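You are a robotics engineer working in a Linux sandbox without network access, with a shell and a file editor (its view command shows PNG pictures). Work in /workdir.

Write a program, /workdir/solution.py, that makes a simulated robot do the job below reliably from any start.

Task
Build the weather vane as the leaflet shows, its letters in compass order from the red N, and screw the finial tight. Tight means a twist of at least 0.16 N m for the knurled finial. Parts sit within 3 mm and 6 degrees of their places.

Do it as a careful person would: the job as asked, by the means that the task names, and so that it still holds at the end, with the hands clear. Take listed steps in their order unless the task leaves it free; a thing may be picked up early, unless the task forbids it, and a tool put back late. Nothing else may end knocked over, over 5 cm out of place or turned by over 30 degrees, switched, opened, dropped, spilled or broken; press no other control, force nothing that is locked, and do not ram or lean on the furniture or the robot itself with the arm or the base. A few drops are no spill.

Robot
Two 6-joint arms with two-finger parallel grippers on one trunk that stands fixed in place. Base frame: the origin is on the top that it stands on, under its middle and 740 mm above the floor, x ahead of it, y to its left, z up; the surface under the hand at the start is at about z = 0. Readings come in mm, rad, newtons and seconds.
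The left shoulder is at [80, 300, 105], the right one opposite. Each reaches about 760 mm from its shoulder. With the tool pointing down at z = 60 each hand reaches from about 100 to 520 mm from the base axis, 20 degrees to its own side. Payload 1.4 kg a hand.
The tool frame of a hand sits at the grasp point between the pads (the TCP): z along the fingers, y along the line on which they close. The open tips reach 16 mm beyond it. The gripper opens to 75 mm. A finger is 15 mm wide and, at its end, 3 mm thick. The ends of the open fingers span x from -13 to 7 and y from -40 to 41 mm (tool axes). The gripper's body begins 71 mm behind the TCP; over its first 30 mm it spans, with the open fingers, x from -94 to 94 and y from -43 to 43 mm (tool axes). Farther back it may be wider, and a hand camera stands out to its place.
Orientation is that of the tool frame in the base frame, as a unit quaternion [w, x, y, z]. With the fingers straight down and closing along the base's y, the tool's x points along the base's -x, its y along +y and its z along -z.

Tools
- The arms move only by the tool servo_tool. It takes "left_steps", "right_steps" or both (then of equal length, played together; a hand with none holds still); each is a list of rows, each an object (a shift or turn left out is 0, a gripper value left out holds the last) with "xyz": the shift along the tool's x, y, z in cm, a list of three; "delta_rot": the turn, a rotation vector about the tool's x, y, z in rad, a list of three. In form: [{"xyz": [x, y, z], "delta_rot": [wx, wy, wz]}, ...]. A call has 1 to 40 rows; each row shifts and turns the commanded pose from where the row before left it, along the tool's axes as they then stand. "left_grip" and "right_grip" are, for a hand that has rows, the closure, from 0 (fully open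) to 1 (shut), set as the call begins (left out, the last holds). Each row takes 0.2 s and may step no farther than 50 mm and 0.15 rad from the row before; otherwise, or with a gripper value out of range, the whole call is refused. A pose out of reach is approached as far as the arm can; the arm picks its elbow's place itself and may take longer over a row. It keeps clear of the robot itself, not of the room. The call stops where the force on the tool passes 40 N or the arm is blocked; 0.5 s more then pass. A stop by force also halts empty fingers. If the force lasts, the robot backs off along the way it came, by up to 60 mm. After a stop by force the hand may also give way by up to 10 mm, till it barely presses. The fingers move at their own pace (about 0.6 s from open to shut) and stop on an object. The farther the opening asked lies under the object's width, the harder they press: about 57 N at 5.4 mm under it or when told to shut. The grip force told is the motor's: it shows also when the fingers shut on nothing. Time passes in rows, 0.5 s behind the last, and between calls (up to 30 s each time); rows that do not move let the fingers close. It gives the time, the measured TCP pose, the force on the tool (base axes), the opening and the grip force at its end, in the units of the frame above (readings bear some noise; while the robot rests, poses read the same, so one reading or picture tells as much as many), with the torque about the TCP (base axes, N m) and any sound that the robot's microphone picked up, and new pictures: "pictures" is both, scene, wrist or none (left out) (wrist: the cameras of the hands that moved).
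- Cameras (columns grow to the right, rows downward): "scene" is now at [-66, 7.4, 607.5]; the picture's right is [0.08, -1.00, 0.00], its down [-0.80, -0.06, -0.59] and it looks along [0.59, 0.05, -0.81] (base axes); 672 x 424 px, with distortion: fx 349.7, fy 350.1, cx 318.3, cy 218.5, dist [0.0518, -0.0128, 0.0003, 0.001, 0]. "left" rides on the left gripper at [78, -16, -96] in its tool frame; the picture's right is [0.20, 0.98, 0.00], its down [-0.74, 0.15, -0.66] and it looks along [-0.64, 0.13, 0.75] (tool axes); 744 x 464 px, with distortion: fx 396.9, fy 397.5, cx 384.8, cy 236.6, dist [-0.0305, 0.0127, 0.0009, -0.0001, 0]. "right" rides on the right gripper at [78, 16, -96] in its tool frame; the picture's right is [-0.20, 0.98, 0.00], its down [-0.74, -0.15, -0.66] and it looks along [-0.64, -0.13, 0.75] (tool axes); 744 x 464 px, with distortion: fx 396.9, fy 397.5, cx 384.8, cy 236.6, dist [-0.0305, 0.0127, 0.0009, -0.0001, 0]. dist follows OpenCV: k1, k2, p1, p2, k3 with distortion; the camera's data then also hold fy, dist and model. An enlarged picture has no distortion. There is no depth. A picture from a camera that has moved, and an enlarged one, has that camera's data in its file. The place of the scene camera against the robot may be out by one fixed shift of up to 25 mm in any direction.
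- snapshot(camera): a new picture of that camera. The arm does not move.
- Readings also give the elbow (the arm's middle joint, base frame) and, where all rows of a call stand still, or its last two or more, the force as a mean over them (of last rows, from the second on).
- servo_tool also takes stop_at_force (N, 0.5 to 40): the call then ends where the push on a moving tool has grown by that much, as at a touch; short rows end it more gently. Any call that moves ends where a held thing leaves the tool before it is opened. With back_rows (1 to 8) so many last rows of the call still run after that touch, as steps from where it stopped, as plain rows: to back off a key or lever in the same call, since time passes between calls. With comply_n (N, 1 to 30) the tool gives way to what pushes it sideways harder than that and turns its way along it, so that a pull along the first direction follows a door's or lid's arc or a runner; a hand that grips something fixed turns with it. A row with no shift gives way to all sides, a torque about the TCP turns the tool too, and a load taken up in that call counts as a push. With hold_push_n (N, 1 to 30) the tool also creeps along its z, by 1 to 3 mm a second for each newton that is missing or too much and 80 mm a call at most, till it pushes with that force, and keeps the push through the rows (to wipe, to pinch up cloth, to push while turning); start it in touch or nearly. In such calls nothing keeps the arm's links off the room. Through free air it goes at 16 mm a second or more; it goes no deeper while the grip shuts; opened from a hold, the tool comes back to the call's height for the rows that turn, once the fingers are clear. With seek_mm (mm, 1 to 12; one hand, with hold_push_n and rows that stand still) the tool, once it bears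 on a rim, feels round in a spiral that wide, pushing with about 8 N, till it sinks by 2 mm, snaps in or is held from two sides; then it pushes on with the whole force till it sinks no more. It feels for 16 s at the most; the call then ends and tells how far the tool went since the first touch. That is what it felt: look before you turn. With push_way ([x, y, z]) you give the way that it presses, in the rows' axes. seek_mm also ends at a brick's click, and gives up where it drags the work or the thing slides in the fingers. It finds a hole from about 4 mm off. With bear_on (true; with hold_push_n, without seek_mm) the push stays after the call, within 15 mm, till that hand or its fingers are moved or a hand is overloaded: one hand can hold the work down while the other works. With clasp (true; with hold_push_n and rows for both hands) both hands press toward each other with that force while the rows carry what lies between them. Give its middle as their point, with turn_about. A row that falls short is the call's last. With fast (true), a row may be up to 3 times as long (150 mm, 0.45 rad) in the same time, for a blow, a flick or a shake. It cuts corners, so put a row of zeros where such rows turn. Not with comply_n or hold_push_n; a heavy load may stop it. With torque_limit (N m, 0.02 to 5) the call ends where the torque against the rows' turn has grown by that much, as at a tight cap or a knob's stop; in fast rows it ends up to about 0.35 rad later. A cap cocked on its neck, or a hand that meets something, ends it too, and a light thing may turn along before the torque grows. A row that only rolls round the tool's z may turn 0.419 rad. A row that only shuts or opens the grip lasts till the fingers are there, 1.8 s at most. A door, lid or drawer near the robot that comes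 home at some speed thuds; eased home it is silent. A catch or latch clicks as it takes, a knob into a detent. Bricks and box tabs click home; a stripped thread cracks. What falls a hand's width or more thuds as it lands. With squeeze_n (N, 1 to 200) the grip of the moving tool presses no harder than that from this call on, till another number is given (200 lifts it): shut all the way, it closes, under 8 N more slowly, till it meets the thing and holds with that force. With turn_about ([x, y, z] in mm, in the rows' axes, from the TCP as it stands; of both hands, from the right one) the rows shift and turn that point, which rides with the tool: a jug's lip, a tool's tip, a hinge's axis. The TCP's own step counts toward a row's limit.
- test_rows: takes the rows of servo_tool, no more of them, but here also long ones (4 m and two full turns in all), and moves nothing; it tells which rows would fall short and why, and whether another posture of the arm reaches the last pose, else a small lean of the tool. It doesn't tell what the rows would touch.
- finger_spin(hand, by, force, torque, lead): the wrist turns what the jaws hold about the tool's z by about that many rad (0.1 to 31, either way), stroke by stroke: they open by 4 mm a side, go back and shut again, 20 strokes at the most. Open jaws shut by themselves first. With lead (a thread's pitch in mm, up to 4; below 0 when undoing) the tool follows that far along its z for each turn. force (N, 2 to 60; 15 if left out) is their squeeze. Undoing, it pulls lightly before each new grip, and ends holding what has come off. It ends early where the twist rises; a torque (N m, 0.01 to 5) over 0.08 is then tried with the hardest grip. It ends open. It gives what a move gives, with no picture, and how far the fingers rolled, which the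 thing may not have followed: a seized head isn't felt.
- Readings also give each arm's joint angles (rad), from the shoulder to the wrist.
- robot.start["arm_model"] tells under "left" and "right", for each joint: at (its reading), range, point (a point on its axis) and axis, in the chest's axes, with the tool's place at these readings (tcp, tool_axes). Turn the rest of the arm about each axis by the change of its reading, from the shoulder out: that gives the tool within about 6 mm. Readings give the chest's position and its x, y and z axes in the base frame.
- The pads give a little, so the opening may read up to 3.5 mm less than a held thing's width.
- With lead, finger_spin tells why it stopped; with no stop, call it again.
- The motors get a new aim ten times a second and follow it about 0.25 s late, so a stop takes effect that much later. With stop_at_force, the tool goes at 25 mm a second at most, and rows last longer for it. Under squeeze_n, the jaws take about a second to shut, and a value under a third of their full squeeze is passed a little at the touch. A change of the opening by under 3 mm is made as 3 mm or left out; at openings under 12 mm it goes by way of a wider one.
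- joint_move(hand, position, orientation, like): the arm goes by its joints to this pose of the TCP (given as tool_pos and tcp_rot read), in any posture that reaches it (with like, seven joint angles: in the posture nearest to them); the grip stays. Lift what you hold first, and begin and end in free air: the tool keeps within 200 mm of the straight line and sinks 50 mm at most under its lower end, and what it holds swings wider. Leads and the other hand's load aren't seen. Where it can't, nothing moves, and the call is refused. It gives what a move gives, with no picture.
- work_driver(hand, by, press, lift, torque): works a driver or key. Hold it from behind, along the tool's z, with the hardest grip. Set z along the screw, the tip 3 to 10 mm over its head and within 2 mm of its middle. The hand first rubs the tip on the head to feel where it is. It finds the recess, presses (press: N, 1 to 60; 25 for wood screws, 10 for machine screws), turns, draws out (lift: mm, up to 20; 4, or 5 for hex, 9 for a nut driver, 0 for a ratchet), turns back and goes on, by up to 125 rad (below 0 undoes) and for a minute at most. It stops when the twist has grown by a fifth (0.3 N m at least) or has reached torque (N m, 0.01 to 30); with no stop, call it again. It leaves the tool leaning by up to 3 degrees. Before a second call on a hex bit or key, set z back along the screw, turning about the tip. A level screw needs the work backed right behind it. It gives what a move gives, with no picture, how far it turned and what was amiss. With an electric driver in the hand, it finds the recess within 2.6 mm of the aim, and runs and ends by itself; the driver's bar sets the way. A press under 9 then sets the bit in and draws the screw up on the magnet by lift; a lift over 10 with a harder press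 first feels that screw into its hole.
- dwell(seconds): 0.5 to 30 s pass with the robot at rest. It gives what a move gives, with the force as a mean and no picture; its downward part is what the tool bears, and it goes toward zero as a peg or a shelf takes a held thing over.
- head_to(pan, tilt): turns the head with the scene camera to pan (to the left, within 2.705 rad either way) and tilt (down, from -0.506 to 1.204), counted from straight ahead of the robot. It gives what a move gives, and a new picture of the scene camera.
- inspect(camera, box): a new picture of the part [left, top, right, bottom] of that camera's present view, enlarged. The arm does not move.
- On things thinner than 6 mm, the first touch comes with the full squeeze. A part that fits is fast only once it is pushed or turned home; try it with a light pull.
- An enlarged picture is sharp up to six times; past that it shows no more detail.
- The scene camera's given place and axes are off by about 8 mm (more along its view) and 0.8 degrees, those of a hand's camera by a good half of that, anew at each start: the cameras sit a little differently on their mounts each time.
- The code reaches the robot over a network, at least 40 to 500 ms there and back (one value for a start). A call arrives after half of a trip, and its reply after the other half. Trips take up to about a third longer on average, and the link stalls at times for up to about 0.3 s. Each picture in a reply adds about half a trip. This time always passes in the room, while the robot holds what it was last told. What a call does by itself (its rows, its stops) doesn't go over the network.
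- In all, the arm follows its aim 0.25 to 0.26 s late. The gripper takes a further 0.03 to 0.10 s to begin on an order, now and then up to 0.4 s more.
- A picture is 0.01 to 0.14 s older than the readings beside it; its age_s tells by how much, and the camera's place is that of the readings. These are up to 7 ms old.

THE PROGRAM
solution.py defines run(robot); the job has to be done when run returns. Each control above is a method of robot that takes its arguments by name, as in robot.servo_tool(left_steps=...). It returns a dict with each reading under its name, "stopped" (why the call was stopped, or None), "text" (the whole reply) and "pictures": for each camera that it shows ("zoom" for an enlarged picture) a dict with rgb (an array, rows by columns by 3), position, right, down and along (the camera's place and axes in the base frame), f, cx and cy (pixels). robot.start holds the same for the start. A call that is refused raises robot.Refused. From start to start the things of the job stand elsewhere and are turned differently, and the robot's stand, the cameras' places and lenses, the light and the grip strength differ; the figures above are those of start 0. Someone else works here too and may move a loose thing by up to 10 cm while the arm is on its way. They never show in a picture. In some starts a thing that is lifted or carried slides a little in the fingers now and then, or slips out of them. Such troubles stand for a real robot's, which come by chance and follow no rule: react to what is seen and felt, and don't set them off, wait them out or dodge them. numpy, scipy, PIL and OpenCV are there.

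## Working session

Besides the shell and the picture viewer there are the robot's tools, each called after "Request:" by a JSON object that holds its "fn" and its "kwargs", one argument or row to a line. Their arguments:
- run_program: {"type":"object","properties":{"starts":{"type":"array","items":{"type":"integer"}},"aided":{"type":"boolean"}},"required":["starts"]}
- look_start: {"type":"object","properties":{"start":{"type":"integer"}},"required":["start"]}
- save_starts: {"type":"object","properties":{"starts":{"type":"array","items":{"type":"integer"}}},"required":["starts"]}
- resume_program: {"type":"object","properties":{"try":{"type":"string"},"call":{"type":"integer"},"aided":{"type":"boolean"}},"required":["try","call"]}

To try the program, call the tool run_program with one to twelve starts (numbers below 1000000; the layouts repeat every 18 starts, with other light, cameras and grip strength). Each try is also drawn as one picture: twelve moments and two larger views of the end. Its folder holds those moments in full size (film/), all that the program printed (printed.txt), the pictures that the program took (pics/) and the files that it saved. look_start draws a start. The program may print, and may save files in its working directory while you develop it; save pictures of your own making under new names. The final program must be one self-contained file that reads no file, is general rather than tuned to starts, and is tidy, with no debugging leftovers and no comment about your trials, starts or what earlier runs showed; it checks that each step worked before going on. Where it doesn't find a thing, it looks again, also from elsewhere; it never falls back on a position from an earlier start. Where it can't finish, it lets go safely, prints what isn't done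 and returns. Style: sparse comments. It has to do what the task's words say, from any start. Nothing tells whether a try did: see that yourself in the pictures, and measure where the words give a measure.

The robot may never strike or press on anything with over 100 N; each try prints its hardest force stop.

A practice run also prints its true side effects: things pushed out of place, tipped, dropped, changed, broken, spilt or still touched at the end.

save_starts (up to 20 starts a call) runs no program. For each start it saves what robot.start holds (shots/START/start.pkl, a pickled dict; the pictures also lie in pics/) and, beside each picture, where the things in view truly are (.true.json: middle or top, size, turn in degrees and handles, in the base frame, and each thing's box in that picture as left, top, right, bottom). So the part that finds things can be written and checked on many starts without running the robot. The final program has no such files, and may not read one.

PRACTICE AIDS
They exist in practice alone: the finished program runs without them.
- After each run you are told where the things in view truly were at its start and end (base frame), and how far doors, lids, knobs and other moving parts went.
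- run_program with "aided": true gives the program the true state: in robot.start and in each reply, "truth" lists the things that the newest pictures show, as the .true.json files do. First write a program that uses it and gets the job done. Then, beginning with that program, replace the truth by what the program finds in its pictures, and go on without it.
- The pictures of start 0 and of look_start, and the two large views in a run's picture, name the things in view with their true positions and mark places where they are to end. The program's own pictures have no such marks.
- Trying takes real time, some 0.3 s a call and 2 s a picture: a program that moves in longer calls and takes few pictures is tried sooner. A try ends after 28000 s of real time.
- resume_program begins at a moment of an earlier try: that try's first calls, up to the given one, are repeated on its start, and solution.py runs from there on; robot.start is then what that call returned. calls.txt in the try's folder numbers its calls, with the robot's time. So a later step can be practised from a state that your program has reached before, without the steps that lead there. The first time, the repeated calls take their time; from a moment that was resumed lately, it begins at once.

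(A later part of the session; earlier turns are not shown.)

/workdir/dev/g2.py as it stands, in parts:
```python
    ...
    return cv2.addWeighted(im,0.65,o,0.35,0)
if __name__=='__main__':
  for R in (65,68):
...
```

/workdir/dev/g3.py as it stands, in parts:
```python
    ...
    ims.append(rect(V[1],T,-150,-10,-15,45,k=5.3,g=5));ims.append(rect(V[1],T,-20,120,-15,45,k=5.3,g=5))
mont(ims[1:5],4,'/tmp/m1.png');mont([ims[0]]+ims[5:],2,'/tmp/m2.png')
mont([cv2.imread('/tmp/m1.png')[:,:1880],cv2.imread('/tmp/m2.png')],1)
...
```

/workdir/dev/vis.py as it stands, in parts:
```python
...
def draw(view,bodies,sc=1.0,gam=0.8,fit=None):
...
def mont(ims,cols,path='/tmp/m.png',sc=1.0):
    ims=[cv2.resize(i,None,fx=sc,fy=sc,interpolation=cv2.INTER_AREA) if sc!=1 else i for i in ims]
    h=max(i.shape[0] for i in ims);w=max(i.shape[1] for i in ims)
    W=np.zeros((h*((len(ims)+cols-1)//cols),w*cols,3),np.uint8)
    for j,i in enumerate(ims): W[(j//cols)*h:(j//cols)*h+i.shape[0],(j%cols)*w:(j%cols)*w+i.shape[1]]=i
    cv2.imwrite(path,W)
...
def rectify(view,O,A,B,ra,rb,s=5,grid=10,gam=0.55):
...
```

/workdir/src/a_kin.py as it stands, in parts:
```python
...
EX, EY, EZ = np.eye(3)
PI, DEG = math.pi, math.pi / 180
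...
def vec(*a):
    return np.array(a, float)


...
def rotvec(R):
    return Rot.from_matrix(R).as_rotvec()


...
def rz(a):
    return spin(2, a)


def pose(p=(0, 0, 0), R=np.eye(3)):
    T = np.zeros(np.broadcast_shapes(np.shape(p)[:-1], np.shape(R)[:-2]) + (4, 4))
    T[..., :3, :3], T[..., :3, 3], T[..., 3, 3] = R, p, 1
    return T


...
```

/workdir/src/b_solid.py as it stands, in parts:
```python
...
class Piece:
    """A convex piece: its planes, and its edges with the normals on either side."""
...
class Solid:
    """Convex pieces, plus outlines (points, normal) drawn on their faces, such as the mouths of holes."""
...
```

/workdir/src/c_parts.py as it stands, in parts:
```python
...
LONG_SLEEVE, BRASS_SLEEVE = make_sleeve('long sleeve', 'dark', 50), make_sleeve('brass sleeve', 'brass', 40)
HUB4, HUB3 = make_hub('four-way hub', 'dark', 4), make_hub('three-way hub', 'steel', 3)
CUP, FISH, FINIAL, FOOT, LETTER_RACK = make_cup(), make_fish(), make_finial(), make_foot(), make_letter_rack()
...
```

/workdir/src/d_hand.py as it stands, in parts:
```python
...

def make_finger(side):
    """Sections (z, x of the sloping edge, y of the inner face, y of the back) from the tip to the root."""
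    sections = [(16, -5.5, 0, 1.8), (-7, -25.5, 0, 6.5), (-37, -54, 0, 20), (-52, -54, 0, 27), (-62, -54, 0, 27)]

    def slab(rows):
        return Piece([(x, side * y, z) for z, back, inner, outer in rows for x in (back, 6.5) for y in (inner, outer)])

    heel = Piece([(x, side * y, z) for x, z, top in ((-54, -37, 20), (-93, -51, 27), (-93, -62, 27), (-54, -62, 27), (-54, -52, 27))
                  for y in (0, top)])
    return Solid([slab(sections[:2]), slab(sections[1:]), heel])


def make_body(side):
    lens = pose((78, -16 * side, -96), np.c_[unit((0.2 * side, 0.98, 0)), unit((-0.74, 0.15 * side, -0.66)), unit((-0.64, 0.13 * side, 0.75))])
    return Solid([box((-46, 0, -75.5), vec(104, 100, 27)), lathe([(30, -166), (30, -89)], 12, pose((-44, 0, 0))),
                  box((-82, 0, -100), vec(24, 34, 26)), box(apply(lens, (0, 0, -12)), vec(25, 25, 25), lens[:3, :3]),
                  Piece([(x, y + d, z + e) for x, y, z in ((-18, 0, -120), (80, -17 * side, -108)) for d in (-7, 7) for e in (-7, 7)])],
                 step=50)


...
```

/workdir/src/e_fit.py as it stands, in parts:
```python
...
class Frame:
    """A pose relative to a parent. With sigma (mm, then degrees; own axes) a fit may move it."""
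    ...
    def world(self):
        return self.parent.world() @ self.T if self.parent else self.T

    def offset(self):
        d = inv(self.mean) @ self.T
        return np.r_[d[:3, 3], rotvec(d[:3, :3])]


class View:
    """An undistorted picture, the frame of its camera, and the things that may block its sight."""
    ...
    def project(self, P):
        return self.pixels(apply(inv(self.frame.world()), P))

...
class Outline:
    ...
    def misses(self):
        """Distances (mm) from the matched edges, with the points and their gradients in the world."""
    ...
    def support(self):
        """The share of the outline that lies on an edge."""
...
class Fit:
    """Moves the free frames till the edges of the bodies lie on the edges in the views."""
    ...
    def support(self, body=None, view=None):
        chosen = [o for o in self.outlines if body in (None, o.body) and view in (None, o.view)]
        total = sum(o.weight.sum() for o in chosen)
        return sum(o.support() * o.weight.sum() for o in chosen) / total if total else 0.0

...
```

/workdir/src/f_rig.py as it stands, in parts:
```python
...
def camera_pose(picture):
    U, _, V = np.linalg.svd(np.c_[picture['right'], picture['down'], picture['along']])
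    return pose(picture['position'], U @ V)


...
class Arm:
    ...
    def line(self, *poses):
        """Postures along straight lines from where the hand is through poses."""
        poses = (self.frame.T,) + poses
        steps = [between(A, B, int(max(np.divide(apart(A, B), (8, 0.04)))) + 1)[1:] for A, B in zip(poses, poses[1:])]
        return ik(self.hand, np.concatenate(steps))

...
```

Request:
{"fn": "run_program", "kwargs": {
  "starts": [28,29,30,31,32,33,34,35],
  "aided": true
}}

```text
start 28: the program ran to its end; ended at 30 s after 33 calls; force stops 0; side effects: none; picture: runs/014_start28/film.png
truly, at the start (base frame, mm): weather vane foot middle [195.0, 18.0, 126.0], turned 118.0 degrees; long sleeve middle [349.0, 51.0, 25.0], turned -91.0 degrees; four-way hub middle [142.0, 181.0, 11.0], turned -23.0 degrees; north letter middle [362.0, 229.0, 44.0], turned 98.0 degrees; east letter middle [235.0, 210.0, 44.0], turned 99.0 degrees; south letter middle [425.0, 238.0, 44.0], turned 99.0 degrees; west letter middle [298.0, 219.0, 44.0], turned 99.0 degrees; long sleeve middle [489.0, -141.0, 25.0], turned 58.0 degrees; three-way hub middle [394.0, -478.0, 11.0], turned -72.0 degrees; wind cup middle [187.0, -233.0, 9.0], turned -120.0 degrees; wind cup middle [345.0, -69.0, 9.0], turned 150.0 degrees; wind cup middle [470.0, -88.0, 9.0], turned -59.0 degrees; brass sleeve middle [314.0, -15.0, 20.0], turned -158.0 degrees; copper fish pointer middle [625.0, -311.0, 23.0], turned 3.0 degrees; knurled finial middle [181.0, -146.0, 14.0], turned 112.0 degrees; wind cup rack middle [473.0, -294.0, 22.0], turned -101.0 degrees
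truly, at the end (base frame, mm): weather vane foot middle [195.0, 18.0, 126.0], turned 118.0 degrees; long sleeve middle [349.0, 51.0, 25.0], turned -91.0 degrees; four-way hub middle [142.0, 181.0, 11.0], turned -23.0 degrees; north letter middle [362.0, 229.0, 44.0], turned 98.0 degrees; east letter middle [235.0, 210.0, 44.0], turned 99.0 degrees; south letter middle [425.0, 238.0, 44.0], turned 99.0 degrees; west letter middle [298.0, 219.0, 44.0], turned 99.0 degrees; long sleeve middle [489.0, -141.0, 25.0], turned 58.0 degrees; three-way hub middle [394.0, -478.0, 11.0], turned -72.0 degrees; wind cup middle [187.0, -233.0, 9.0], turned -120.0 degrees; wind cup middle [345.0, -69.0, 9.0], turned 150.0 degrees; wind cup middle [470.0, -88.0, 9.0], turned -59.0 degrees; brass sleeve middle [314.0, -15.0, 20.0], turned -158.0 degrees; copper fish pointer middle [625.0, -311.0, 23.0], turned 3.0 degrees; knurled finial middle [181.0, -146.0, 14.0], turned 112.0 degrees
left lag [ -4.   0.   5. -15. -12.   8.] [ 0. -1.  1. -1. -1.  1.]
left lag [  4.  17. -22.  16.  -0.   5.] [ 1.  1. -1.  1. -1.  1.] 13.7
right lag [ -1.  -3.   5. -16.   7.  -5.] [ 0. -1.  1. -1.  1. -1.]
right lag [ -9.  23. -35.  26.  -3.  -4.] [-1.  1. -1.  1.  1. -1.] 27.6
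[  0.         142.55209416] [672.         410.48793107] [4 3]

start 29: the program ran to its end; ended at 36 s after 33 calls; force stops 0; side effects: none; picture: runs/014_start29/film.png
truly, at the start (base frame, mm): weather vane foot middle [354.0, 37.0, 126.0], turned -95.0 degrees; long sleeve middle [115.0, -74.0, 25.0], turned -60.0 degrees; four-way hub middle [393.0, 170.0, 11.0], turned -56.0 degrees; north letter middle [390.0, 318.0, 44.0], turned 83.0 degrees; east letter middle [263.0, 333.0, 44.0], turned 83.0 degrees; south letter middle [454.0, 310.0, 44.0], turned 83.0 degrees; west letter middle [327.0, 325.0, 44.0], turned 83.0 degrees; long sleeve middle [367.0, 432.0, 25.0], turned -153.0 degrees; three-way hub middle [249.0, 180.0, 11.0], turned 12.0 degrees; wind cup middle [392.0, -327.0, 9.0], turned 158.0 degrees; wind cup middle [468.0, -86.0, 9.0], turned -151.0 degrees; wind cup middle [579.0, -168.0, 9.0], turned 83.0 degrees; brass sleeve middle [460.0, -32.0, 20.0], turned 51.0 degrees; copper fish pointer middle [309.0, -103.0, 16.0], turned -19.0 degrees; knurled finial middle [535.0, -18.0, 14.0], turned -72.0 degrees; letter rack middle [356.0, 302.0, 16.0], turned 83.0 degrees
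truly, at the end (base frame, mm): weather vane foot middle [354.0, 37.0, 126.0], turned -95.0 degrees; long sleeve middle [115.0, -74.0, 25.0], turned -60.0 degrees; four-way hub middle [393.0, 170.0, 11.0], turned -56.0 degrees; north letter middle [390.0, 318.0, 44.0], turned 83.0 degrees; east letter middle [263.0, 333.0, 44.0], turned 83.0 degrees; south letter middle [454.0, 310.0, 44.0], turned 83.0 degrees; west letter middle [327.0, 325.0, 44.0], turned 83.0 degrees; long sleeve middle [367.0, 432.0, 25.0], turned -153.0 degrees; three-way hub middle [249.0, 180.0, 11.0], turned 12.0 degrees; wind cup middle [392.0, -327.0, 9.0], turned 158.0 degrees; wind cup middle [468.0, -86.0, 9.0], turned -151.0 degrees; wind cup middle [579.0, -168.0, 9.0], turned 83.0 degrees; brass sleeve middle [460.0, -32.0, 20.0], turned 51.0 degrees; copper fish pointer middle [309.0, -103.0, 16.0], turned -19.0 degrees; knurled finial middle [535.0, -18.0, 14.0], turned -72.0 degrees
left lag [-11.   4.  -2.  -9. -17.  -1.] [ 0. -1.  1. -1. -1.  1.]
left lag [  3.  13. -22.  20. -11.  -6.] [ 1.  1. -1.  1.  1.  1.] 15.5
right lag [  1. -16.  20. -22.  12.  -8.] [ 0. -1.  1. -1.  1. -1.]
right lag [ -4.  16. -25.  19.   4.   9.] [-1.  1. -1.  1.  1. -1.] 31.1
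[ 43.76573595 159.61766931] [593.5612502 367.0895296] [4 3]

start 30: the program ran to its end; ended at 38 s after 33 calls; force stops 0; side effects: none; picture: runs/014_start30/film.png
truly, at the start (base frame, mm): weather vane foot middle [184.0, 117.0, 126.0], turned 6.0 degrees; long sleeve middle [337.0, 116.0, 25.0], turned 99.0 degrees; four-way hub middle [170.0, 352.0, 11.0], turned 165.0 degrees; north letter middle [419.0, 403.0, 44.0], turned 108.0 degrees; east letter middle [298.0, 362.0, 44.0], turned 108.0 degrees; south letter middle [480.0, 423.0, 44.0], turned 108.0 degrees; west letter middle [359.0, 382.0, 44.0], turned 108.0 degrees; long sleeve middle [588.0, 77.0, 25.0], turned 47.0 degrees; three-way hub middle [608.0, -61.0, 11.0], turned -81.0 degrees; wind cup middle [492.0, -191.0, 23.0], turned 70.0 degrees; wind cup middle [537.0, 41.0, 9.0], turned 149.0 degrees; wind cup middle [312.0, -35.0, 9.0], turned 133.0 degrees; brass sleeve middle [378.0, 65.0, 20.0], turned 180.0 degrees; copper fish pointer middle [330.0, -111.0, 16.0], turned -179.0 degrees; knurled finial middle [138.0, -114.0, 14.0], turned 3.0 degrees; letter rack middle [395.0, 374.0, 16.0], turned 108.0 degrees
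truly, at the end (base frame, mm): weather vane foot middle [184.0, 117.0, 126.0], turned 6.0 degrees; long sleeve middle [337.0, 116.0, 25.0], turned 99.0 degrees; four-way hub middle [170.0, 352.0, 11.0], turned 165.0 degrees; north letter middle [419.0, 403.0, 44.0], turned 108.0 degrees; east letter middle [298.0, 362.0, 44.0], turned 108.0 degrees; south letter middle [480.0, 423.0, 44.0], turned 108.0 degrees; west letter middle [359.0, 382.0, 44.0], turned 108.0 degrees; long sleeve middle [588.0, 77.0, 25.0], turned 47.0 degrees; three-way hub middle [608.0, -61.0, 11.0], turned -81.0 degrees; wind cup middle [492.0, -191.0, 23.0], turned 70.0 degrees; wind cup middle [537.0, 41.0, 9.0], turned 149.0 degrees; wind cup middle [312.0, -35.0, 9.0], turned 133.0 degrees; brass sleeve middle [378.0, 65.0, 20.0], turned 180.0 degrees; copper fish pointer middle [330.0, -111.0, 16.0], turned -179.0 degrees; knurled finial middle [138.0, -114.0, 14.0], turned 3.0 degrees; amber gift box middle [180.0, -950.0, 11.0], turned -10.0 degrees
left lag [  0. -10.  14. -19. -10.   7.] [ 0. -1.  1. -1. -1.  1.]
left lag [ 10.  14. -17.  17.   2.  -3.] [ 1.  1. -1.  1. -1. -1.] 15.8
right lag [  3. -10.  16. -19.  11. -11.] [ 0. -1.  1. -1.  1. -1.]
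right lag [ -6.  15. -16.  10.   1.   4.] [-1.  1. -1.  1.  1.  1.] 32.2
[  0.         144.50719722] [666.9287683  408.08619057] [4 3]

start 31: the program ran to its end; ended at 45 s after 33 calls; force stops 0; side effects: none; picture: runs/014_start31/film.png
truly, at the start (base frame, mm): weather vane foot middle [305.0, 104.0, 126.0], turned 108.0 degrees; long sleeve middle [421.0, 115.0, 25.0], turned -39.0 degrees; four-way hub middle [147.0, 38.0, 11.0], turned 10.0 degrees; north letter middle [341.0, 309.0, 44.0], turned 77.0 degrees; east letter middle [216.0, 337.0, 44.0], turned 77.0 degrees; south letter middle [403.0, 294.0, 44.0], turned 77.0 degrees; west letter middle [279.0, 323.0, 44.0], turned 77.0 degrees; three-way hub middle [228.0, -394.0, 11.0], turned 180.0 degrees; wind cup middle [205.0, -152.0, 9.0], turned 26.0 degrees; wind cup middle [200.0, -275.0, 11.0], turned -33.0 degrees; wind cup middle [339.0, -349.0, 9.0], turned -13.0 degrees; brass sleeve middle [512.0, -89.0, 20.0], turned 6.0 degrees; copper fish pointer middle [401.0, -219.0, 26.0], turned 90.0 degrees; knurled finial middle [529.0, 62.0, 14.0], turned -40.0 degrees; letter rack middle [305.0, 297.0, 16.0], turned 77.0 degrees; wind cup rack middle [331.0, -220.0, 22.0], turned -89.0 degrees
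truly, at the end (base frame, mm): weather vane foot middle [305.0, 104.0, 126.0], turned 108.0 degrees; long sleeve middle [421.0, 115.0, 25.0], turned -39.0 degrees; four-way hub middle [147.0, 38.0, 11.0], turned 10.0 degrees; north letter middle [341.0, 309.0, 44.0], turned 77.0 degrees; east letter middle [216.0, 337.0, 44.0], turned 77.0 degrees; south letter middle [403.0, 294.0, 44.0], turned 77.0 degrees; west letter middle [279.0, 323.0, 44.0], turned 77.0 degrees; long sleeve middle [262.0, 452.0, 25.0], turned -23.0 degrees; three-way hub middle [228.0, -394.0, 11.0], turned 180.0 degrees; wind cup middle [205.0, -152.0, 9.0], turned 26.0 degrees; wind cup middle [200.0, -275.0, 11.0], turned -33.0 degrees; wind cup middle [339.0, -349.0, 9.0], turned -13.0 degrees; brass sleeve middle [512.0, -89.0, 20.0], turned 6.0 degrees; copper fish pointer middle [401.0, -219.0, 26.0], turned 90.0 degrees; knurled finial middle [529.0, 62.0, 14.0], turned -40.0 degrees
left lag [  2. -17.  15. -12.  -7.  11.] [ 0. -1.  1. -1. -1.  1.]
left lag [ 5.  9. -7.  7. -6. -8.] [ 1.  1. -1.  1. -1.  1.] 18.1
right lag [ -3. -11.   9. -14.   8.  -6.] [ 0. -1.  1. -1.  1. -1.]
right lag [-13.  17. -22.  17.   2.   5.] [-1.  1. -1.  1.  1.  1.] 35.8
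[  0.         146.08342297] [654.36315721 399.95353558] [4 3]

start 32: the program ran to its end; ended at 31 s after 33 calls; force stops 0; side effects: none; picture: runs/014_start32/film.png
truly, at the start (base frame, mm): weather vane foot middle [250.0, -113.0, 126.0], turned 75.0 degrees; long sleeve middle [185.0, -229.0, 25.0], turned -18.0 degrees; four-way hub middle [386.0, -111.0, 11.0], turned 17.0 degrees; north letter middle [309.0, 190.0, 44.0], turned 71.0 degrees; east letter middle [188.0, 230.0, 44.0], turned 72.0 degrees; south letter middle [370.0, 169.0, 44.0], turned 72.0 degrees; west letter middle [248.0, 210.0, 44.0], turned 72.0 degrees; long sleeve middle [318.0, 62.0, 25.0], turned -63.0 degrees; three-way hub middle [525.0, -169.0, 11.0], turned 36.0 degrees; wind cup middle [204.0, -371.0, 9.0], turned 155.0 degrees; wind cup middle [537.0, -502.0, 9.0], turned -34.0 degrees; wind cup middle [610.0, -298.0, 9.0], turned 34.0 degrees; brass sleeve middle [370.0, -185.0, 20.0], turned 174.0 degrees; copper fish pointer middle [326.0, -491.0, 16.0], turned 179.0 degrees; knurled finial middle [395.0, -29.0, 14.0], turned -162.0 degrees; wind cup rack middle [395.0, -390.0, 22.0], turned -90.0 degrees
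truly, at the end (base frame, mm): weather vane foot middle [250.0, -113.0, 126.0], turned 75.0 degrees; long sleeve middle [185.0, -229.0, 25.0], turned -18.0 degrees; four-way hub middle [386.0, -111.0, 11.0], turned 17.0 degrees; north letter middle [309.0, 190.0, 44.0], turned 71.0 degrees; east letter middle [188.0, 230.0, 44.0], turned 72.0 degrees; south letter middle [370.0, 169.0, 44.0], turned 72.0 degrees; west letter middle [248.0, 210.0, 44.0], turned 72.0 degrees; long sleeve middle [318.0, 62.0, 25.0], turned -63.0 degrees; three-way hub middle [525.0, -169.0, 11.0], turned 36.0 degrees; wind cup middle [204.0, -371.0, 9.0], turned 155.0 degrees; wind cup middle [537.0, -502.0, 9.0], turned -34.0 degrees; wind cup middle [610.0, -298.0, 9.0], turned 34.0 degrees; brass sleeve middle [370.0, -185.0, 20.0], turned 174.0 degrees; copper fish pointer middle [326.0, -491.0, 16.0], turned 179.0 degrees; knurled finial middle [395.0, -29.0, 14.0], turned -162.0 degrees
left lag [  1.  -7.  13. -16. -10.  10.] [ 0. -1.  1. -1. -1.  1.]
left lag [  8.  15. -21.  14.  -1.   3.] [ 1.  1. -1.  1. -1.  1.] 14.3
right lag [ -2. -15.  22. -20.   7. -12.] [ 0. -1.  1. -1.  1. -1.]
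right lag [ -5.  19. -26.  20.   5.  -1.] [-1.  1. -1.  1.  1.  1.] 28.7
[ 43.35632091 160.32468609] [592.59295602 367.47201226] [4 3]

start 33: the program ran to its end; ended at 34 s after 33 calls; force stops 0; side effects: none; picture: runs/014_start33/film.png
truly, at the start (base frame, mm): weather vane foot middle [547.0, -86.0, 126.0], turned 84.0 degrees; long sleeve middle [369.0, 394.0, 25.0], turned -108.0 degrees; four-way hub middle [350.0, -142.0, 11.0], turned -143.0 degrees; north letter middle [432.0, 245.0, 44.0], turned 97.0 degrees; east letter middle [305.0, 230.0, 44.0], turned 97.0 degrees; south letter middle [496.0, 252.0, 44.0], turned 97.0 degrees; west letter middle [369.0, 237.0, 44.0], turned 97.0 degrees; long sleeve middle [183.0, -67.0, 25.0], turned -102.0 degrees; three-way hub middle [613.0, -288.0, 11.0], turned -61.0 degrees; wind cup middle [185.0, -322.0, 11.0], turned -135.0 degrees; wind cup middle [498.0, -421.0, 9.0], turned -10.0 degrees; wind cup middle [436.0, -306.0, 21.0], turned 120.0 degrees; brass sleeve middle [286.0, 70.0, 20.0], turned 117.0 degrees; copper fish pointer middle [364.0, -83.0, 23.0], turned -127.0 degrees; knurled finial middle [363.0, 74.0, 14.0], turned 50.0 degrees; wind cup rack middle [348.0, -286.0, 22.0], turned -89.0 degrees
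truly, at the end (base frame, mm): weather vane foot middle [547.0, -86.0, 126.0], turned 84.0 degrees; long sleeve middle [369.0, 394.0, 25.0], turned -108.0 degrees; four-way hub middle [350.0, -142.0, 11.0], turned -143.0 degrees; north letter middle [432.0, 245.0, 44.0], turned 97.0 degrees; east letter middle [305.0, 230.0, 44.0], turned 97.0 degrees; south letter middle [496.0, 252.0, 44.0], turned 97.0 degrees; west letter middle [369.0, 237.0, 44.0], turned 97.0 degrees; long sleeve middle [183.0, -67.0, 25.0], turned -102.0 degrees; three-way hub middle [613.0, -288.0, 11.0], turned -61.0 degrees; wind cup middle [185.0, -322.0, 11.0], turned -135.0 degrees; wind cup middle [498.0, -421.0, 9.0], turned -10.0 degrees; wind cup middle [436.0, -306.0, 21.0], turned 120.0 degrees; brass sleeve middle [286.0, 70.0, 20.0], turned 117.0 degrees; copper fish pointer middle [364.0, -83.0, 23.0], turned -127.0 degrees; knurled finial middle [363.0, 74.0, 14.0], turned 50.0 degrees
left lag [  6. -11.  16. -21. -12.   5.] [ 0. -1.  1. -1. -1.  1.]
left lag [  5.  21. -28.  19. -11. -11.] [ 1.  1. -1.  1.  1.  1.] 15.0
right lag [  1.  -8.  10. -15.  10. -11.] [ 0. -1.  1. -1.  1. -1.]
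right lag [ -8.  12. -20.  15.  -2.   1.] [-1.  1. -1.  1.  1.  1.] 30.0
[  4.83006401 151.93363739] [631.51553248 387.9881499 ] [4 3]

start 34: the program ran to its end; ended at 38 s after 33 calls; force stops 0; side effects: none; picture: runs/014_start34/film.png
truly, at the start (base frame, mm): weather vane foot middle [139.0, 137.0, 126.0], turned 124.0 degrees; long sleeve middle [327.0, 286.0, 25.0], turned -11.0 degrees; four-way hub middle [209.0, 375.0, 11.0], turned -180.0 degrees; north letter middle [417.0, 479.0, 44.0], turned 98.0 degrees; east letter middle [291.0, 463.0, 44.0], turned 98.0 degrees; south letter middle [481.0, 488.0, 44.0], turned 98.0 degrees; west letter middle [354.0, 471.0, 44.0], turned 98.0 degrees; long sleeve middle [426.0, 225.0, 25.0], turned 53.0 degrees; three-way hub middle [345.0, 161.0, 11.0], turned 107.0 degrees; wind cup middle [289.0, -180.0, 9.0], turned 87.0 degrees; wind cup middle [627.0, -141.0, 11.0], turned -112.0 degrees; wind cup middle [360.0, 99.0, 9.0], turned 172.0 degrees; brass sleeve middle [329.0, 3.0, 20.0], turned 133.0 degrees; copper fish pointer middle [581.0, 170.0, 16.0], turned -42.0 degrees; knurled finial middle [508.0, 42.0, 14.0], turned -123.0 degrees; wind cup rack middle [474.0, -118.0, 22.0], turned -73.0 degrees
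truly, at the end (base frame, mm): weather vane foot middle [139.0, 137.0, 126.0], turned 124.0 degrees; long sleeve middle [327.0, 286.0, 25.0], turned -11.0 degrees; four-way hub middle [209.0, 375.0, 11.0], turned -180.0 degrees; north letter middle [417.0, 479.0, 44.0], turned 98.0 degrees; east letter middle [291.0, 463.0, 44.0], turned 98.0 degrees; south letter middle [481.0, 488.0, 44.0], turned 98.0 degrees; west letter middle [354.0, 471.0, 44.0], turned 98.0 degrees; long sleeve middle [426.0, 225.0, 25.0], turned 53.0 degrees; three-way hub middle [345.0, 161.0, 11.0], turned 107.0 degrees; wind cup middle [289.0, -180.0, 9.0], turned 87.0 degrees; wind cup middle [627.0, -141.0, 11.0], turned -112.0 degrees; wind cup middle [360.0, 99.0, 9.0], turned 172.0 degrees; brass sleeve middle [329.0, 3.0, 20.0], turned 133.0 degrees; copper fish pointer middle [581.0, 170.0, 16.0], turned -42.0 degrees; knurled finial middle [508.0, 42.0, 14.0], turned -123.0 degrees; amber gift box middle [180.0, -850.0, 11.0], turned -10.0 degrees
left lag [  8.  -9.  12. -15.  13. -21.] [ 0. -1.  1. -1.  1. -1.]
left lag [  4.  16. -22.  16.   1.   1.] [ 1.  1. -1.  1. -1.  1.] 18.1
right lag [ -5.  -4.  11. -22.   5. -11.] [ 0. -1.  1. -1.  1. -1.]
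right lag [ -2.  14. -10.  12.   1.   6.] [-1.  1. -1.  1.  1.  1.] 33.9
[ 15.55093232 154.02359466] [621.97727593 382.91313342] [4 3]

start 35: the program ran to its end; ended at 48 s after 33 calls; force stops 0; side effects: none; picture: runs/014_start35/film.png
truly, at the start (base frame, mm): weather vane foot middle [242.0, -8.0, 126.0], turned -97.0 degrees; long sleeve middle [474.0, 109.0, 25.0], turned 74.0 degrees; four-way hub middle [501.0, 26.0, 11.0], turned 83.0 degrees; north letter middle [436.0, 312.0, 44.0], turned 95.0 degrees; east letter middle [308.0, 302.0, 44.0], turned 95.0 degrees; south letter middle [500.0, 317.0, 44.0], turned 95.0 degrees; west letter middle [372.0, 307.0, 44.0], turned 95.0 degrees; long sleeve middle [214.0, 313.0, 25.0], turned -30.0 degrees; three-way hub middle [598.0, -325.0, 11.0], turned 150.0 degrees; wind cup middle [500.0, -174.0, 9.0], turned 111.0 degrees; wind cup middle [256.0, -232.0, 12.0], turned 71.0 degrees; wind cup middle [449.0, -385.0, 9.0], turned -166.0 degrees; brass sleeve middle [230.0, -143.0, 20.0], turned 8.0 degrees; copper fish pointer middle [610.0, -250.0, 14.0], turned 116.0 degrees; knurled finial middle [398.0, 2.0, 14.0], turned 147.0 degrees; letter rack middle [406.0, 290.0, 16.0], turned 95.0 degrees
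truly, at the end (base frame, mm): weather vane foot middle [242.0, -8.0, 126.0], turned -97.0 degrees; long sleeve middle [474.0, 109.0, 25.0], turned 74.0 degrees; four-way hub middle [501.0, 26.0, 11.0], turned 83.0 degrees; north letter middle [436.0, 312.0, 44.0], turned 95.0 degrees; east letter middle [308.0, 302.0, 44.0], turned 95.0 degrees; south letter middle [500.0, 317.0, 44.0], turned 95.0 degrees; west letter middle [372.0, 307.0, 44.0], turned 95.0 degrees; long sleeve middle [214.0, 313.0, 25.0], turned -30.0 degrees; three-way hub middle [598.0, -325.0, 11.0], turned 150.0 degrees; wind cup middle [500.0, -174.0, 9.0], turned 111.0 degrees; wind cup middle [256.0, -232.0, 12.0], turned 71.0 degrees; wind cup middle [449.0, -385.0, 9.0], turned -166.0 degrees; brass sleeve middle [230.0, -143.0, 20.0], turned 8.0 degrees; copper fish pointer middle [610.0, -250.0, 14.0], turned 116.0 degrees; knurled finial middle [398.0, 2.0, 14.0], turned 147.0 degrees
left lag [ -2.  -9.  14. -17.  -9.   9.] [ 0. -1.  1. -1. -1.  1.]
left lag [ 10.  16. -17.  12.   8.  12.] [ 1.  1. -1.  1. -1.  1.] 18.6
right lag [  1. -12.  15. -20.  10.  -5.] [ 0. -1.  1. -1.  1. -1.]
right lag [ -9.  11. -13.  10.   0.   2.] [-1.  1. -1.  1.  1.  1.] 37.5
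[ 44.36790077 160.50481239] [592.95735959 367.49882715] [4 3]
```

```bash
cd /workdir; mkdir -p sv; for k in $(seq 18 35); do cp runs/*_start$k/survey.pkl sv/$((k-18)).pkl; done; cat > dev/g5.py <<'EOF'
exec(open('/workdir/dev/vis.py').read())
sets=[]
for k in range(0,18,2):
    d=pickle.load(open(f'sv/{k}.pkl','rb'))
    for hs in (d['fing'][:3],d['fing'][3:]):
        H=Frame(pose()); m=Frame(hs[0][2].copy(),H,sigma=(4,4,4,.4,.4,.4))
        sets.append((m,[(View(rgb,f,c,m),[Frame(pose((0,s*w/2,0)),H) for s in (1,-1)]) for hand,w,M,rgb,f,c in hs]))
def mk(p,side):
    xf0,xb0,o0,z1,xf1,xb1,i1,o1,xf2,xb2,i2,o2,i0=p
    S=[(16,xf0,xb0,i0,o0),(z1,xf1,xb1,i1,o1),(-37,xf2,xb2,i2,o2)]
    slab=lambda rows:Piece([(x,side*y,z) for z,f,b,i,o in rows for x in (f,b) for y in (i,o)])
    so=Solid([slab(S[:2]),slab(S[1:])]); so.sharp[:]=False; return so
def cost(p,first=False,show=False):
    so={s:mk(p,s) for s in (1,-1)}; tot=[];ims=[]
    for m,vs in sets:
        pairs=[]
        for v,fs in vs:
            for f,s in zip(fs,(1,-1)): f.solid=so[s]; pairs.append((v,f))
        if first: Fit(None,[],search=10,pairs=pairs[:2],most=80)
        F=Fit(None,[],pairs=pairs,reaches=(2.5,1.5,1) if first else (0.8,),most=60)
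        for o in F.outlines[:4]:
            r=o.misses()[0]; k=o.P[:,2]>-30; tot.append(np.where(o.found>0,np.minimum(abs(r),0.6),0.6)[k].mean())
        if show: ims+=[draw(v,fs,gam=0.5) for v,fs in vs]
    off=np.array([m.offset() for m,_ in sets])
    if show: print(off[:,:3].T,off[:,:3].mean(0)); mont(ims[:6],2,sc=0.9)
    return np.mean(tot)+0.002*(off[:,[0,2]].mean(0)**2).sum()
p=vec(6.5,-5.5,2.3,-7,6.5,-25.5,0.7,6.8,7.5,-54,2.2,21,0)
st=vec(.5,.7,.3,1,.5,1,.3,.4,.7,2,.4,.7,.15)
cost(p,True); best=cost(p); print(best); t0=time.time()
for it in range(7):
    for j in range(len(p)):
        for s in (1,-1):
            moved=False
            while True:
                q=p.copy(); q[j]+=s*st[j]; c=cost(q)
                if c<best-1e-4: p,best,moved=q,c,True
                else: break
            if moved: break
    best=cost(p); st*=0.8; print(it,round(best,4),p,time.time()-t0,flush=True)
cost(p,show=True)
EOF
timeout 560 python dev/g5.py
```

```text
0.2562299883287695
0 0.2119 [  7.   -6.2   2.9  -6.    7.  -24.5   0.7   6.8   9.6 -50.    2.2  21.    0. ] 2.64603853225708
1 0.1982 [  7.    -5.08   2.9   -6.     7.   -24.5    0.46   6.8   11.28 -50.     2.52  21.56   0.  ] 5.205039739608765
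2 0.1955 [  7.    -5.08   2.9   -6.64   7.   -24.5    0.46   6.8   11.28 -51.28   2.52  21.56   0.  ] 7.5754101276397705
3 0.1942 [  6.74  -5.08   2.9   -6.64   7.   -24.5    0.46   6.8   10.92 -51.28   2.52  21.92   0.  ] 9.933372735977173
4 0.1935 [  6.74  -5.08   2.9   -6.64   7.   -24.5    0.46   6.8   10.92 -51.28   2.52  21.63   0.  ] 12.200700283050537
5 0.1932 [  6.74  -5.08   2.9   -6.64   7.   -24.5    0.46   6.8   10.92 -50.62   2.52  21.63   0.  ] 14.390347719192505
6 0.1934 [  6.74  -5.08   2.9   -6.64   7.   -24.5    0.46   6.8   10.92 -50.62   2.52  21.63   0.  ] 16.576998949050903
[[ 2.06  2.81 -3.43 -0.35  5.88 -3.68 -2.58 -0.37  4.59 -0.94  2.08 -3.12  0.55 -1.31  1.95 -5.6   1.08  0.81]
 [-1.1  -3.09  0.45 -1.83 -0.62  1.87  0.48 -1.44 -0.14  3.35 -1.75 -4.9  -0.24 -1.88 -2.53 -2.86  0.44 -6.66]
 [-4.37 -1.19  0.93 -0.46 -7.51  1.99  6.45  3.53 -8.34 -0.12 -5.28  4.16 -1.4  -2.62  1.14  4.06  0.48 -0.52]] [ 0.02 -1.25 -0.5 ]
```

View /tmp/m.png

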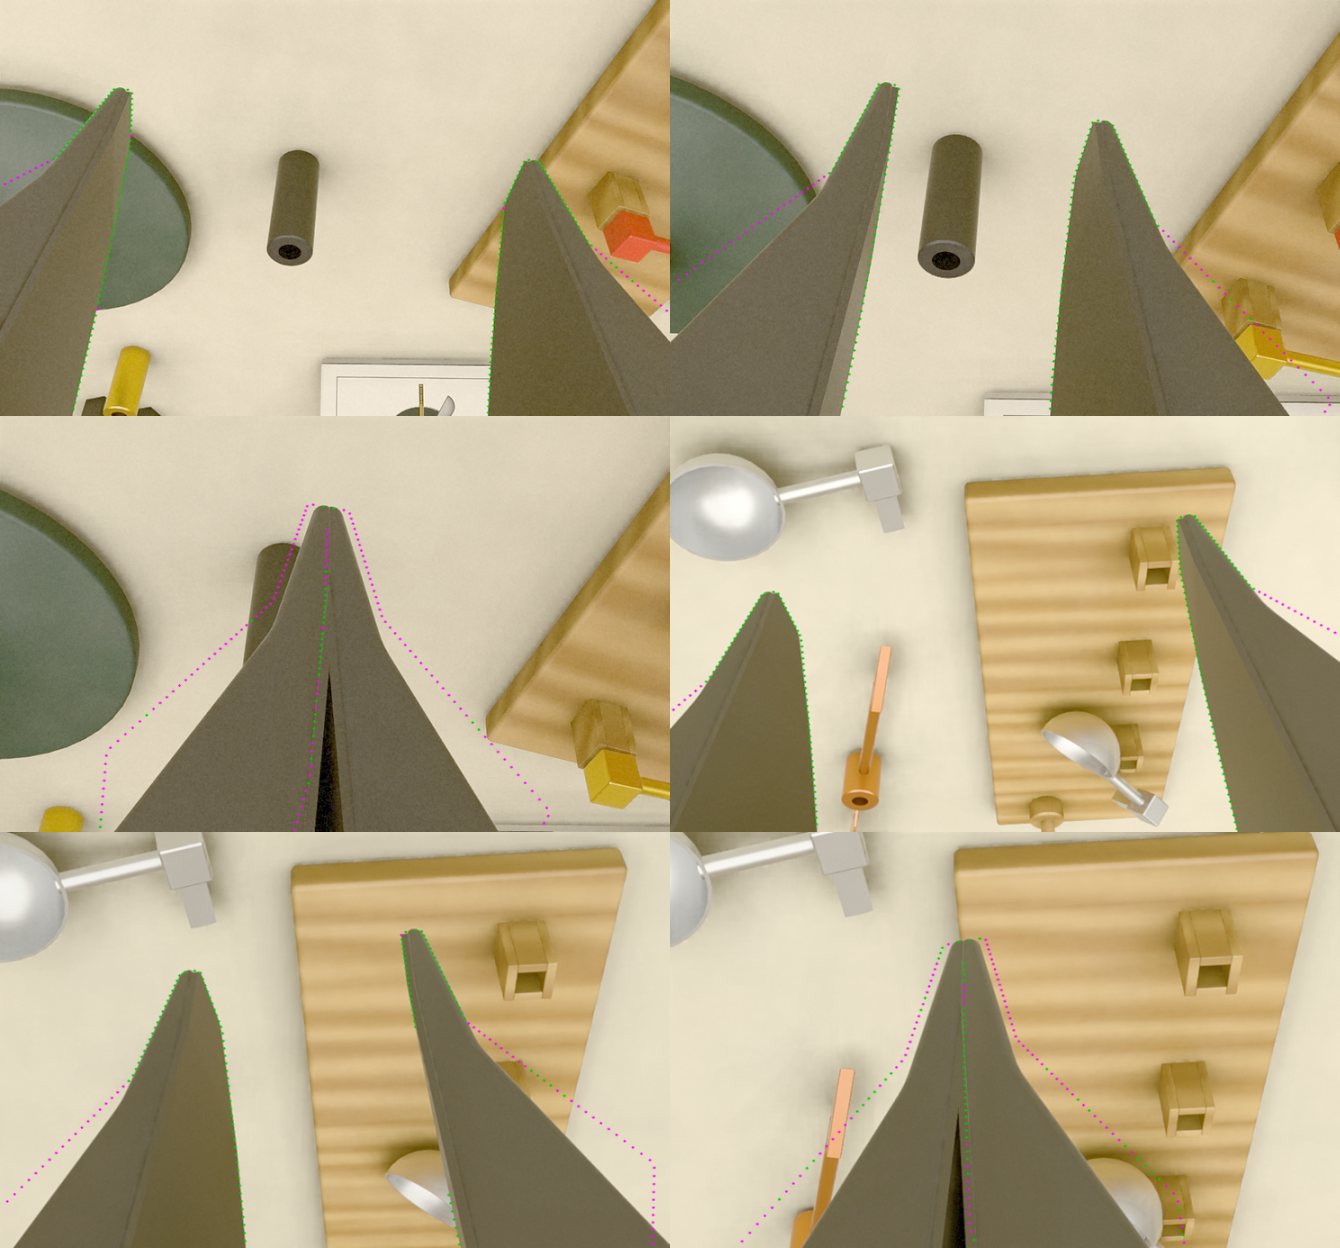

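```bash
cd /workdir; sed -i "s/for hs in (d\['fing'\]\[:3\],d\['fing'\]\[3:\])/for hs in (d['fing'][:2],d['fing'][3:5])/; s/^p=vec.*/p=vec(6.7,-5.1,2.9,-9,7,-26.5,0.5,7.1,7.3,-51,2.5,19.0,0)/; s/range(0,18,2)/range(18)/; s/mont(ims\[:6\],2,sc=0.9)/mont(ims[8:12],2,sc=0.7)/; s/range(7)/range(10)/" dev/g5.py; timeout 560 python dev/g5.py | tail -6
```

```text
[[ 1.77  2.81  1.23 -1.84 -3.65  2.32 -1.46 -2.17  5.5  -3.78  6.27  8.61 -2.64 -0.24 -3.19  1.85  1.98 -2.8  -1.81 -2.34  1.54 -3.21 -3.03  3.45  0.12 -1.17 -5.01  1.66  1.94 -5.53  0.77  4.91
   0.56  0.97 -0.29 -3.03]
 [-0.53 -2.93 -1.78 -8.18  0.09 -0.03  2.22 -4.92 -0.59  2.45 -4.79 -5.53  0.63 -0.9  -2.91 -1.85  0.76  1.76  0.56 -5.36 -1.12 -5.27  1.94 -1.47 -0.   -1.65 -2.24 -5.79 -2.48 -3.11  2.5   1.44
   0.82 -6.52 -3.45 -1.07]
 [-4.31 -1.11  4.07 -0.62  1.08 -9.57  3.15 -6.48 -7.32  2.01 -2.82  3.12  6.54  3.56 -7.08  1.09 -3.05  8.03 -1.96 -0.65 -5.24  4.29  3.48 -0.62 -1.33 -2.53  4.6  -6.64  1.26  4.21 -3.42 -5.7
   0.56 -0.43 -0.73  5.16]] [ 0.03 -1.65 -0.43]
```

View /tmp/m.png

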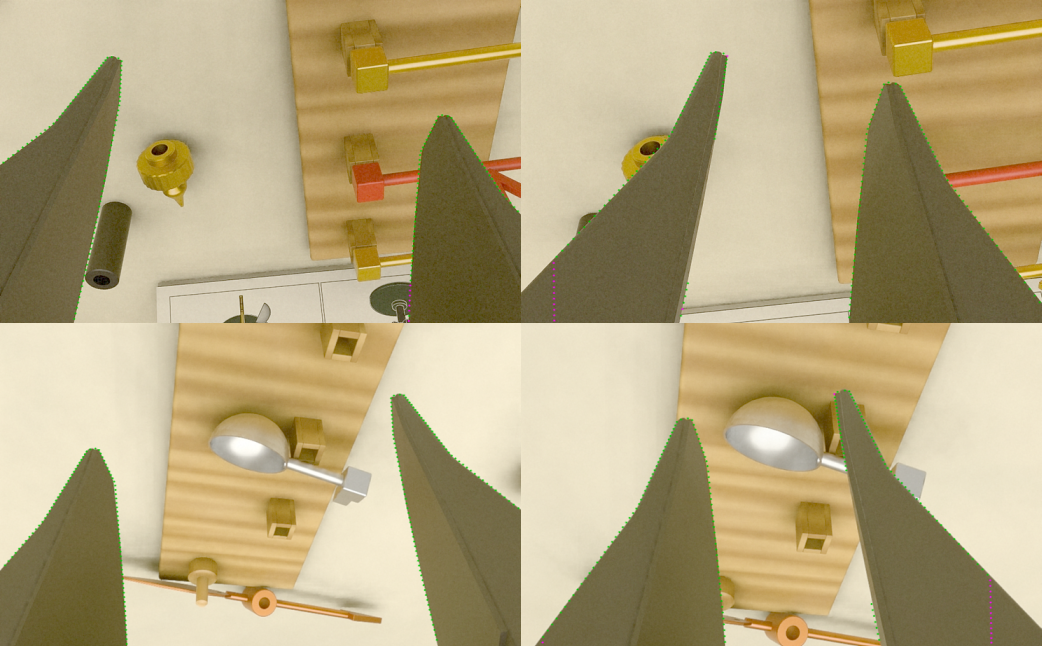

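```bash
cd /workdir; sed -i 's/print(off\[:,:3\].T,off\[:,:3\].mean(0))/print(off[:,:3].std(0),off[:,:3].mean(0))/' dev/g5.py; timeout 560 python dev/g5.py | tail -2
```

```text
9 0.1335 [  6.7   -5.38   2.9   -9.64   6.8  -27.32   0.62   7.36   6.35 -51.     2.7   18.64   0.  ] 31.734325885772705
[3.22 2.75 4.27] [ 0.03 -1.65 -0.43]
```

```bash
cd /workdir; python - <<'EOF'
s=open('src/d_hand.py').read()
a=s.index('def make_finger'); b=s.index('def make_body')
s=s[:a]+'''def make_finger(side):
    """From sections (z, x of the sloping edge, y of the inner face, y of the back), tip first."""
    def slab(*sections):
        return Piece([(x, side * y, z) for z, back, inner, outer in sections for x in (back, 6.7) for y in (inner, outer)])

    tip, knee, waist = (16, -5.4, 0, 2.9), (-9.6, -27.3, 0.6, 7.4), (-37, -51, 2.7, 18.6)
    heel = Piece([(x, side * y, z) for x, z in ((-51, -37), (-93, -51), (-93, -62), (-51, -62)) for y in (3, 19 if z > -40 else 27)])
    solid = Solid([slab(tip, knee), slab(knee, waist), slab(waist, (-52, -51, 3, 27), (-62, -51, 3, 27)), heel])
    solid.sharp[:] = False
    return solid


'''+s[b:]
open('src/d_hand.py','w').write(s)
EOF
cat >> dev/vis.py <<'EOF'
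def stitch0(tiles,frame,f=1000.0):
    lo=np.min([(-c)/ff for rgb,ff,c in tiles],0)*f; hi=np.max([(vec(*rgb.shape[1::-1])-1-c)/ff for rgb,ff,c in tiles],0)*f
    size=np.floor(hi-lo).astype(int); out=np.zeros((size[1],size[0],3),np.uint8)
    for rgb,ff,c in tiles:
        k=f/ff; M=np.array([[k,0,-c[0]*k-lo[0]],[0,k,-c[1]*k-lo[1]]])
        cv2.warpAffine(rgb,M,tuple(size),out,cv2.INTER_LINEAR,cv2.BORDER_TRANSPARENT)
    return View(out,f,-lo,frame)
def truth_of(k):
    T={}
    for src in [pickle.load(open(f'sv/{k}.pkl','rb'))['full']['truth'],pickle.load(open(f'survey/{k}.pkl','rb'))[2]['truth']]+[json.load(open(f))['things'] for f in glob.glob(f'shots/{k}/pics/*.true.json')]:
        for t in src: T.setdefault((t['name'],round(t['centre'][0]/6),round(t['centre'][1]/6)),t)
    return list(T.values())
EOF
cat > dev/d1.py <<'EOF'
exec(open('/workdir/dev/vis.py').read())
K={k.name:k for k in [LONG_SLEEVE,BRASS_SLEEVE,HUB4,FOOT]}
cams={}
for k in range(18):
    d=pickle.load(open(f'sv/{k}.pkl','rb'))
    head=Frame(camera_pose(d['full']['pictures']['scene'])); cam=Frame(pose(),head,sigma=(15,15,15,1,1,1))
    v=stitch0(d['tiles'],cam)
    B=[Frame(pose((*t['centre'][:2],0),rz(t['yaw']*DEG)),solid=K[t['name']].solid) for t in truth_of(k) if t['name'] in K]
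    Fit([v],B,search=45,reaches=(8,6,4,3)); F=Fit([v],B,reaches=(4,2.5,1.5,1))
    W=cam.world(); print(k,round(F.support(),2),W[:3,3]-head.T[:3,3],np.degrees(rotvec(W[:3,:3]@head.T[:3,:3].T)),v.size)
    cams[k]=W
pickle.dump(cams,open('dev/cams.pkl','wb'))
ims=[]
for k in (3,6):
    d=pickle.load(open(f'sv/{k}.pkl','rb')); v=stitch0(d['tiles'],Frame(cams[k]))
    ims.append(rectify(v,vec(0,0,0),-EY,EX,(-430,-150),(0,130),2.5,20)); ims.append(rectify(v,vec(0,0,0),-EY,EX,(150,430),(0,130),2.5,20))
mont(ims,2)
EOF
python dev/d1.py
```

```text
0 0.73 [  9.64   6.1  -10.99] [-1.05  0.29 -0.18] [1914.  767.]
1 0.54 [-1.81 31.32 -2.53] [-3.77  1.04 -1.25] [2005.  763.]
2 0.74 [-9.28 -8.4  -0.32] [-0.63  0.59  0.35] [1867.  765.]
3 0.28 [-13.96  -5.27 -16.8 ] [ 0.23 -1.74 -0.28] [1863.  763.]
4 0.82 [ 1.06 -5.48  4.23] [ 0.09 -0.99  0.51] [2004.  765.]
5 0.82 [  1.65  -5.56 -13.24] [-0.32  0.31 -0.69] [2005.  767.]
6 0.8 [ 6.21 19.27  7.37] [-0.69  0.51 -0.25] [1939.  766.]
7 0.81 [ 3.1   1.93 -6.44] [ 1.07 -0.43  0.13] [2006.  764.]
8 0.8 [ -9.5  -10.1    5.41] [0.22 0.33 0.27] [2007.  764.]
9 0.82 [ 11.05 -18.38 -19.35] [ 0.29  0.51 -0.66] [2005.  763.]
10 0.35 [30.87 -5.81 23.93] [0.7  1.55 1.59] [1895.  762.]
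11 0.78 [ -3.26  -4.29 -15.53] [ 0.14 -0.29 -0.53] [2005.  763.]
12 0.37 [ 23.67 -21.07  23.81] [0.1  2.63 0.66] [1921.  765.]
13 0.6 [-7.45 14.54 23.36] [-1.53  1.88  0.09] [1953.  765.]
14 0.81 [  6.02 -11.45 -15.53] [0.31 0.74 0.04] [2014.  765.]
15 0.77 [  7.42  -8.82 -17.87] [-1.06 -1.24 -0.37] [2004.  763.]
16 0.83 [ -4.01 -23.58   5.75] [-0.05 -0.69  0.63] [2008.  765.]
17 0.77 [-6.16 22.35 -6.62] [-0.12  0.05  0.26] [2007.  762.]
```

View /tmp/m.png

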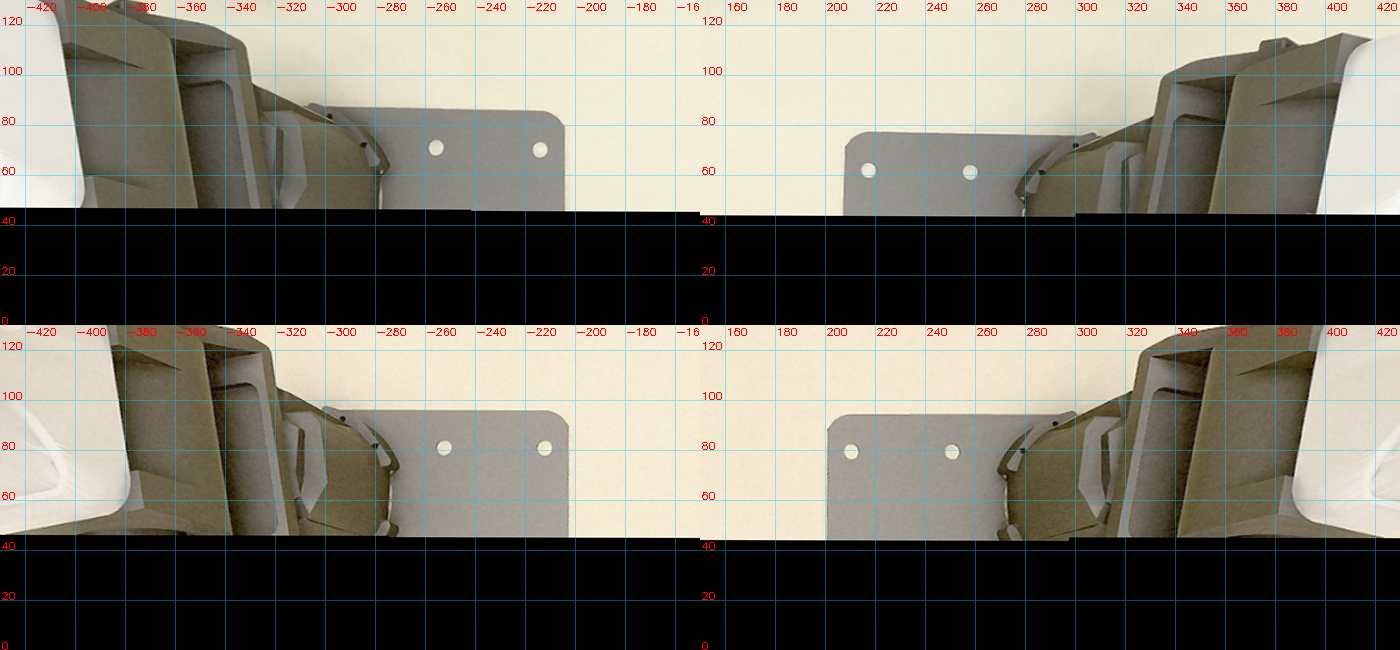

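```bash
cd /workdir; cat > dev/d2.py <<'EOF'
exec(open('/workdir/dev/vis.py').read())
def tones(view):
    rgb=np.log(view.smooth+8); small=cv2.resize(rgb,None,fx=1/8,fy=1/8,interpolation=cv2.INTER_AREA)
    h,w,_=small.shape
    mid=small[h//4:,w//4:3*w//4].reshape(-1,3); bg=np.median(mid[mid.sum(1)>np.percentile(mid.sum(1),35)],0)+0*small
    for tol in (0.2,0.12,0.08,0.06):
        d=small-bg; m=((abs(d.mean(2))<tol)&(np.ptp(d,axis=2)<tol*0.6)).astype(np.float32)[...,None]
        bg=(cv2.GaussianBlur(m*small,(0,0),9)+0.003*bg)/(cv2.GaussianBlur(m,(0,0),9)[...,None]+0.003)
    d=rgb-cv2.resize(bg.astype(np.float32),rgb.shape[1::-1])
    return np.dstack([d[...,:2].mean(2),d[...,0]-d[...,1],d[...,1]-d[...,2]]),np.exp(bg[h//2,w//2])
cams=pickle.load(open('dev/cams.pkl','rb'))
if __name__=='__main__':
  ims=[];sc=[]
  for k in range(18):
    d=pickle.load(open(f'sv/{k}.pkl','rb')); v=stitch0(d['tiles'],Frame(cams[k])); t,bg=tones(v)
    if k in (5,9): ims.append(v.rgb[:,250:1750,::-1])
    if k in (0,2,4,5,6,7,8,9,11,14,15,16):
        im=np.full((300,380,3),255,np.uint8)
        m=np.zeros(t.shape[:2],np.uint8); cv2.fillPoly(m,[np.int32(v.project(np.array([(130,-500,0),(130,480,0),(480,480,0),(480,150,0),(650,150,0),(650,-500,0)])))],1)
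        g=np.abs(cv2.Laplacian(t[...,0],cv2.CV_32F))<0.03
        s=t[(m>0)&g]; c=v.rgb[(m>0)&g][:,::-1]
        im[np.clip(250-s[:,1]*200,0,299).astype(int),np.clip(100+s[:,2]*120,0,379).astype(int)]=c
        for a in (0,0.5,1): cv2.line(im,(0,int(250-a*200)),(380,int(250-a*200)),(255,200,0)); 
        for b in (-0.5,0,0.5,1,1.5,2): cv2.line(im,(int(100+b*120),0),(int(100+b*120),300),(255,200,0))
        cv2.putText(im,f'{k} {np.int32(bg)}',(5,15),0,0.5,(0,0,0)); sc.append(im)
  mont(ims,1); mont(sc,4,'/tmp/m1.png')
EOF
python dev/d2.py
```

```text
(no output)
```

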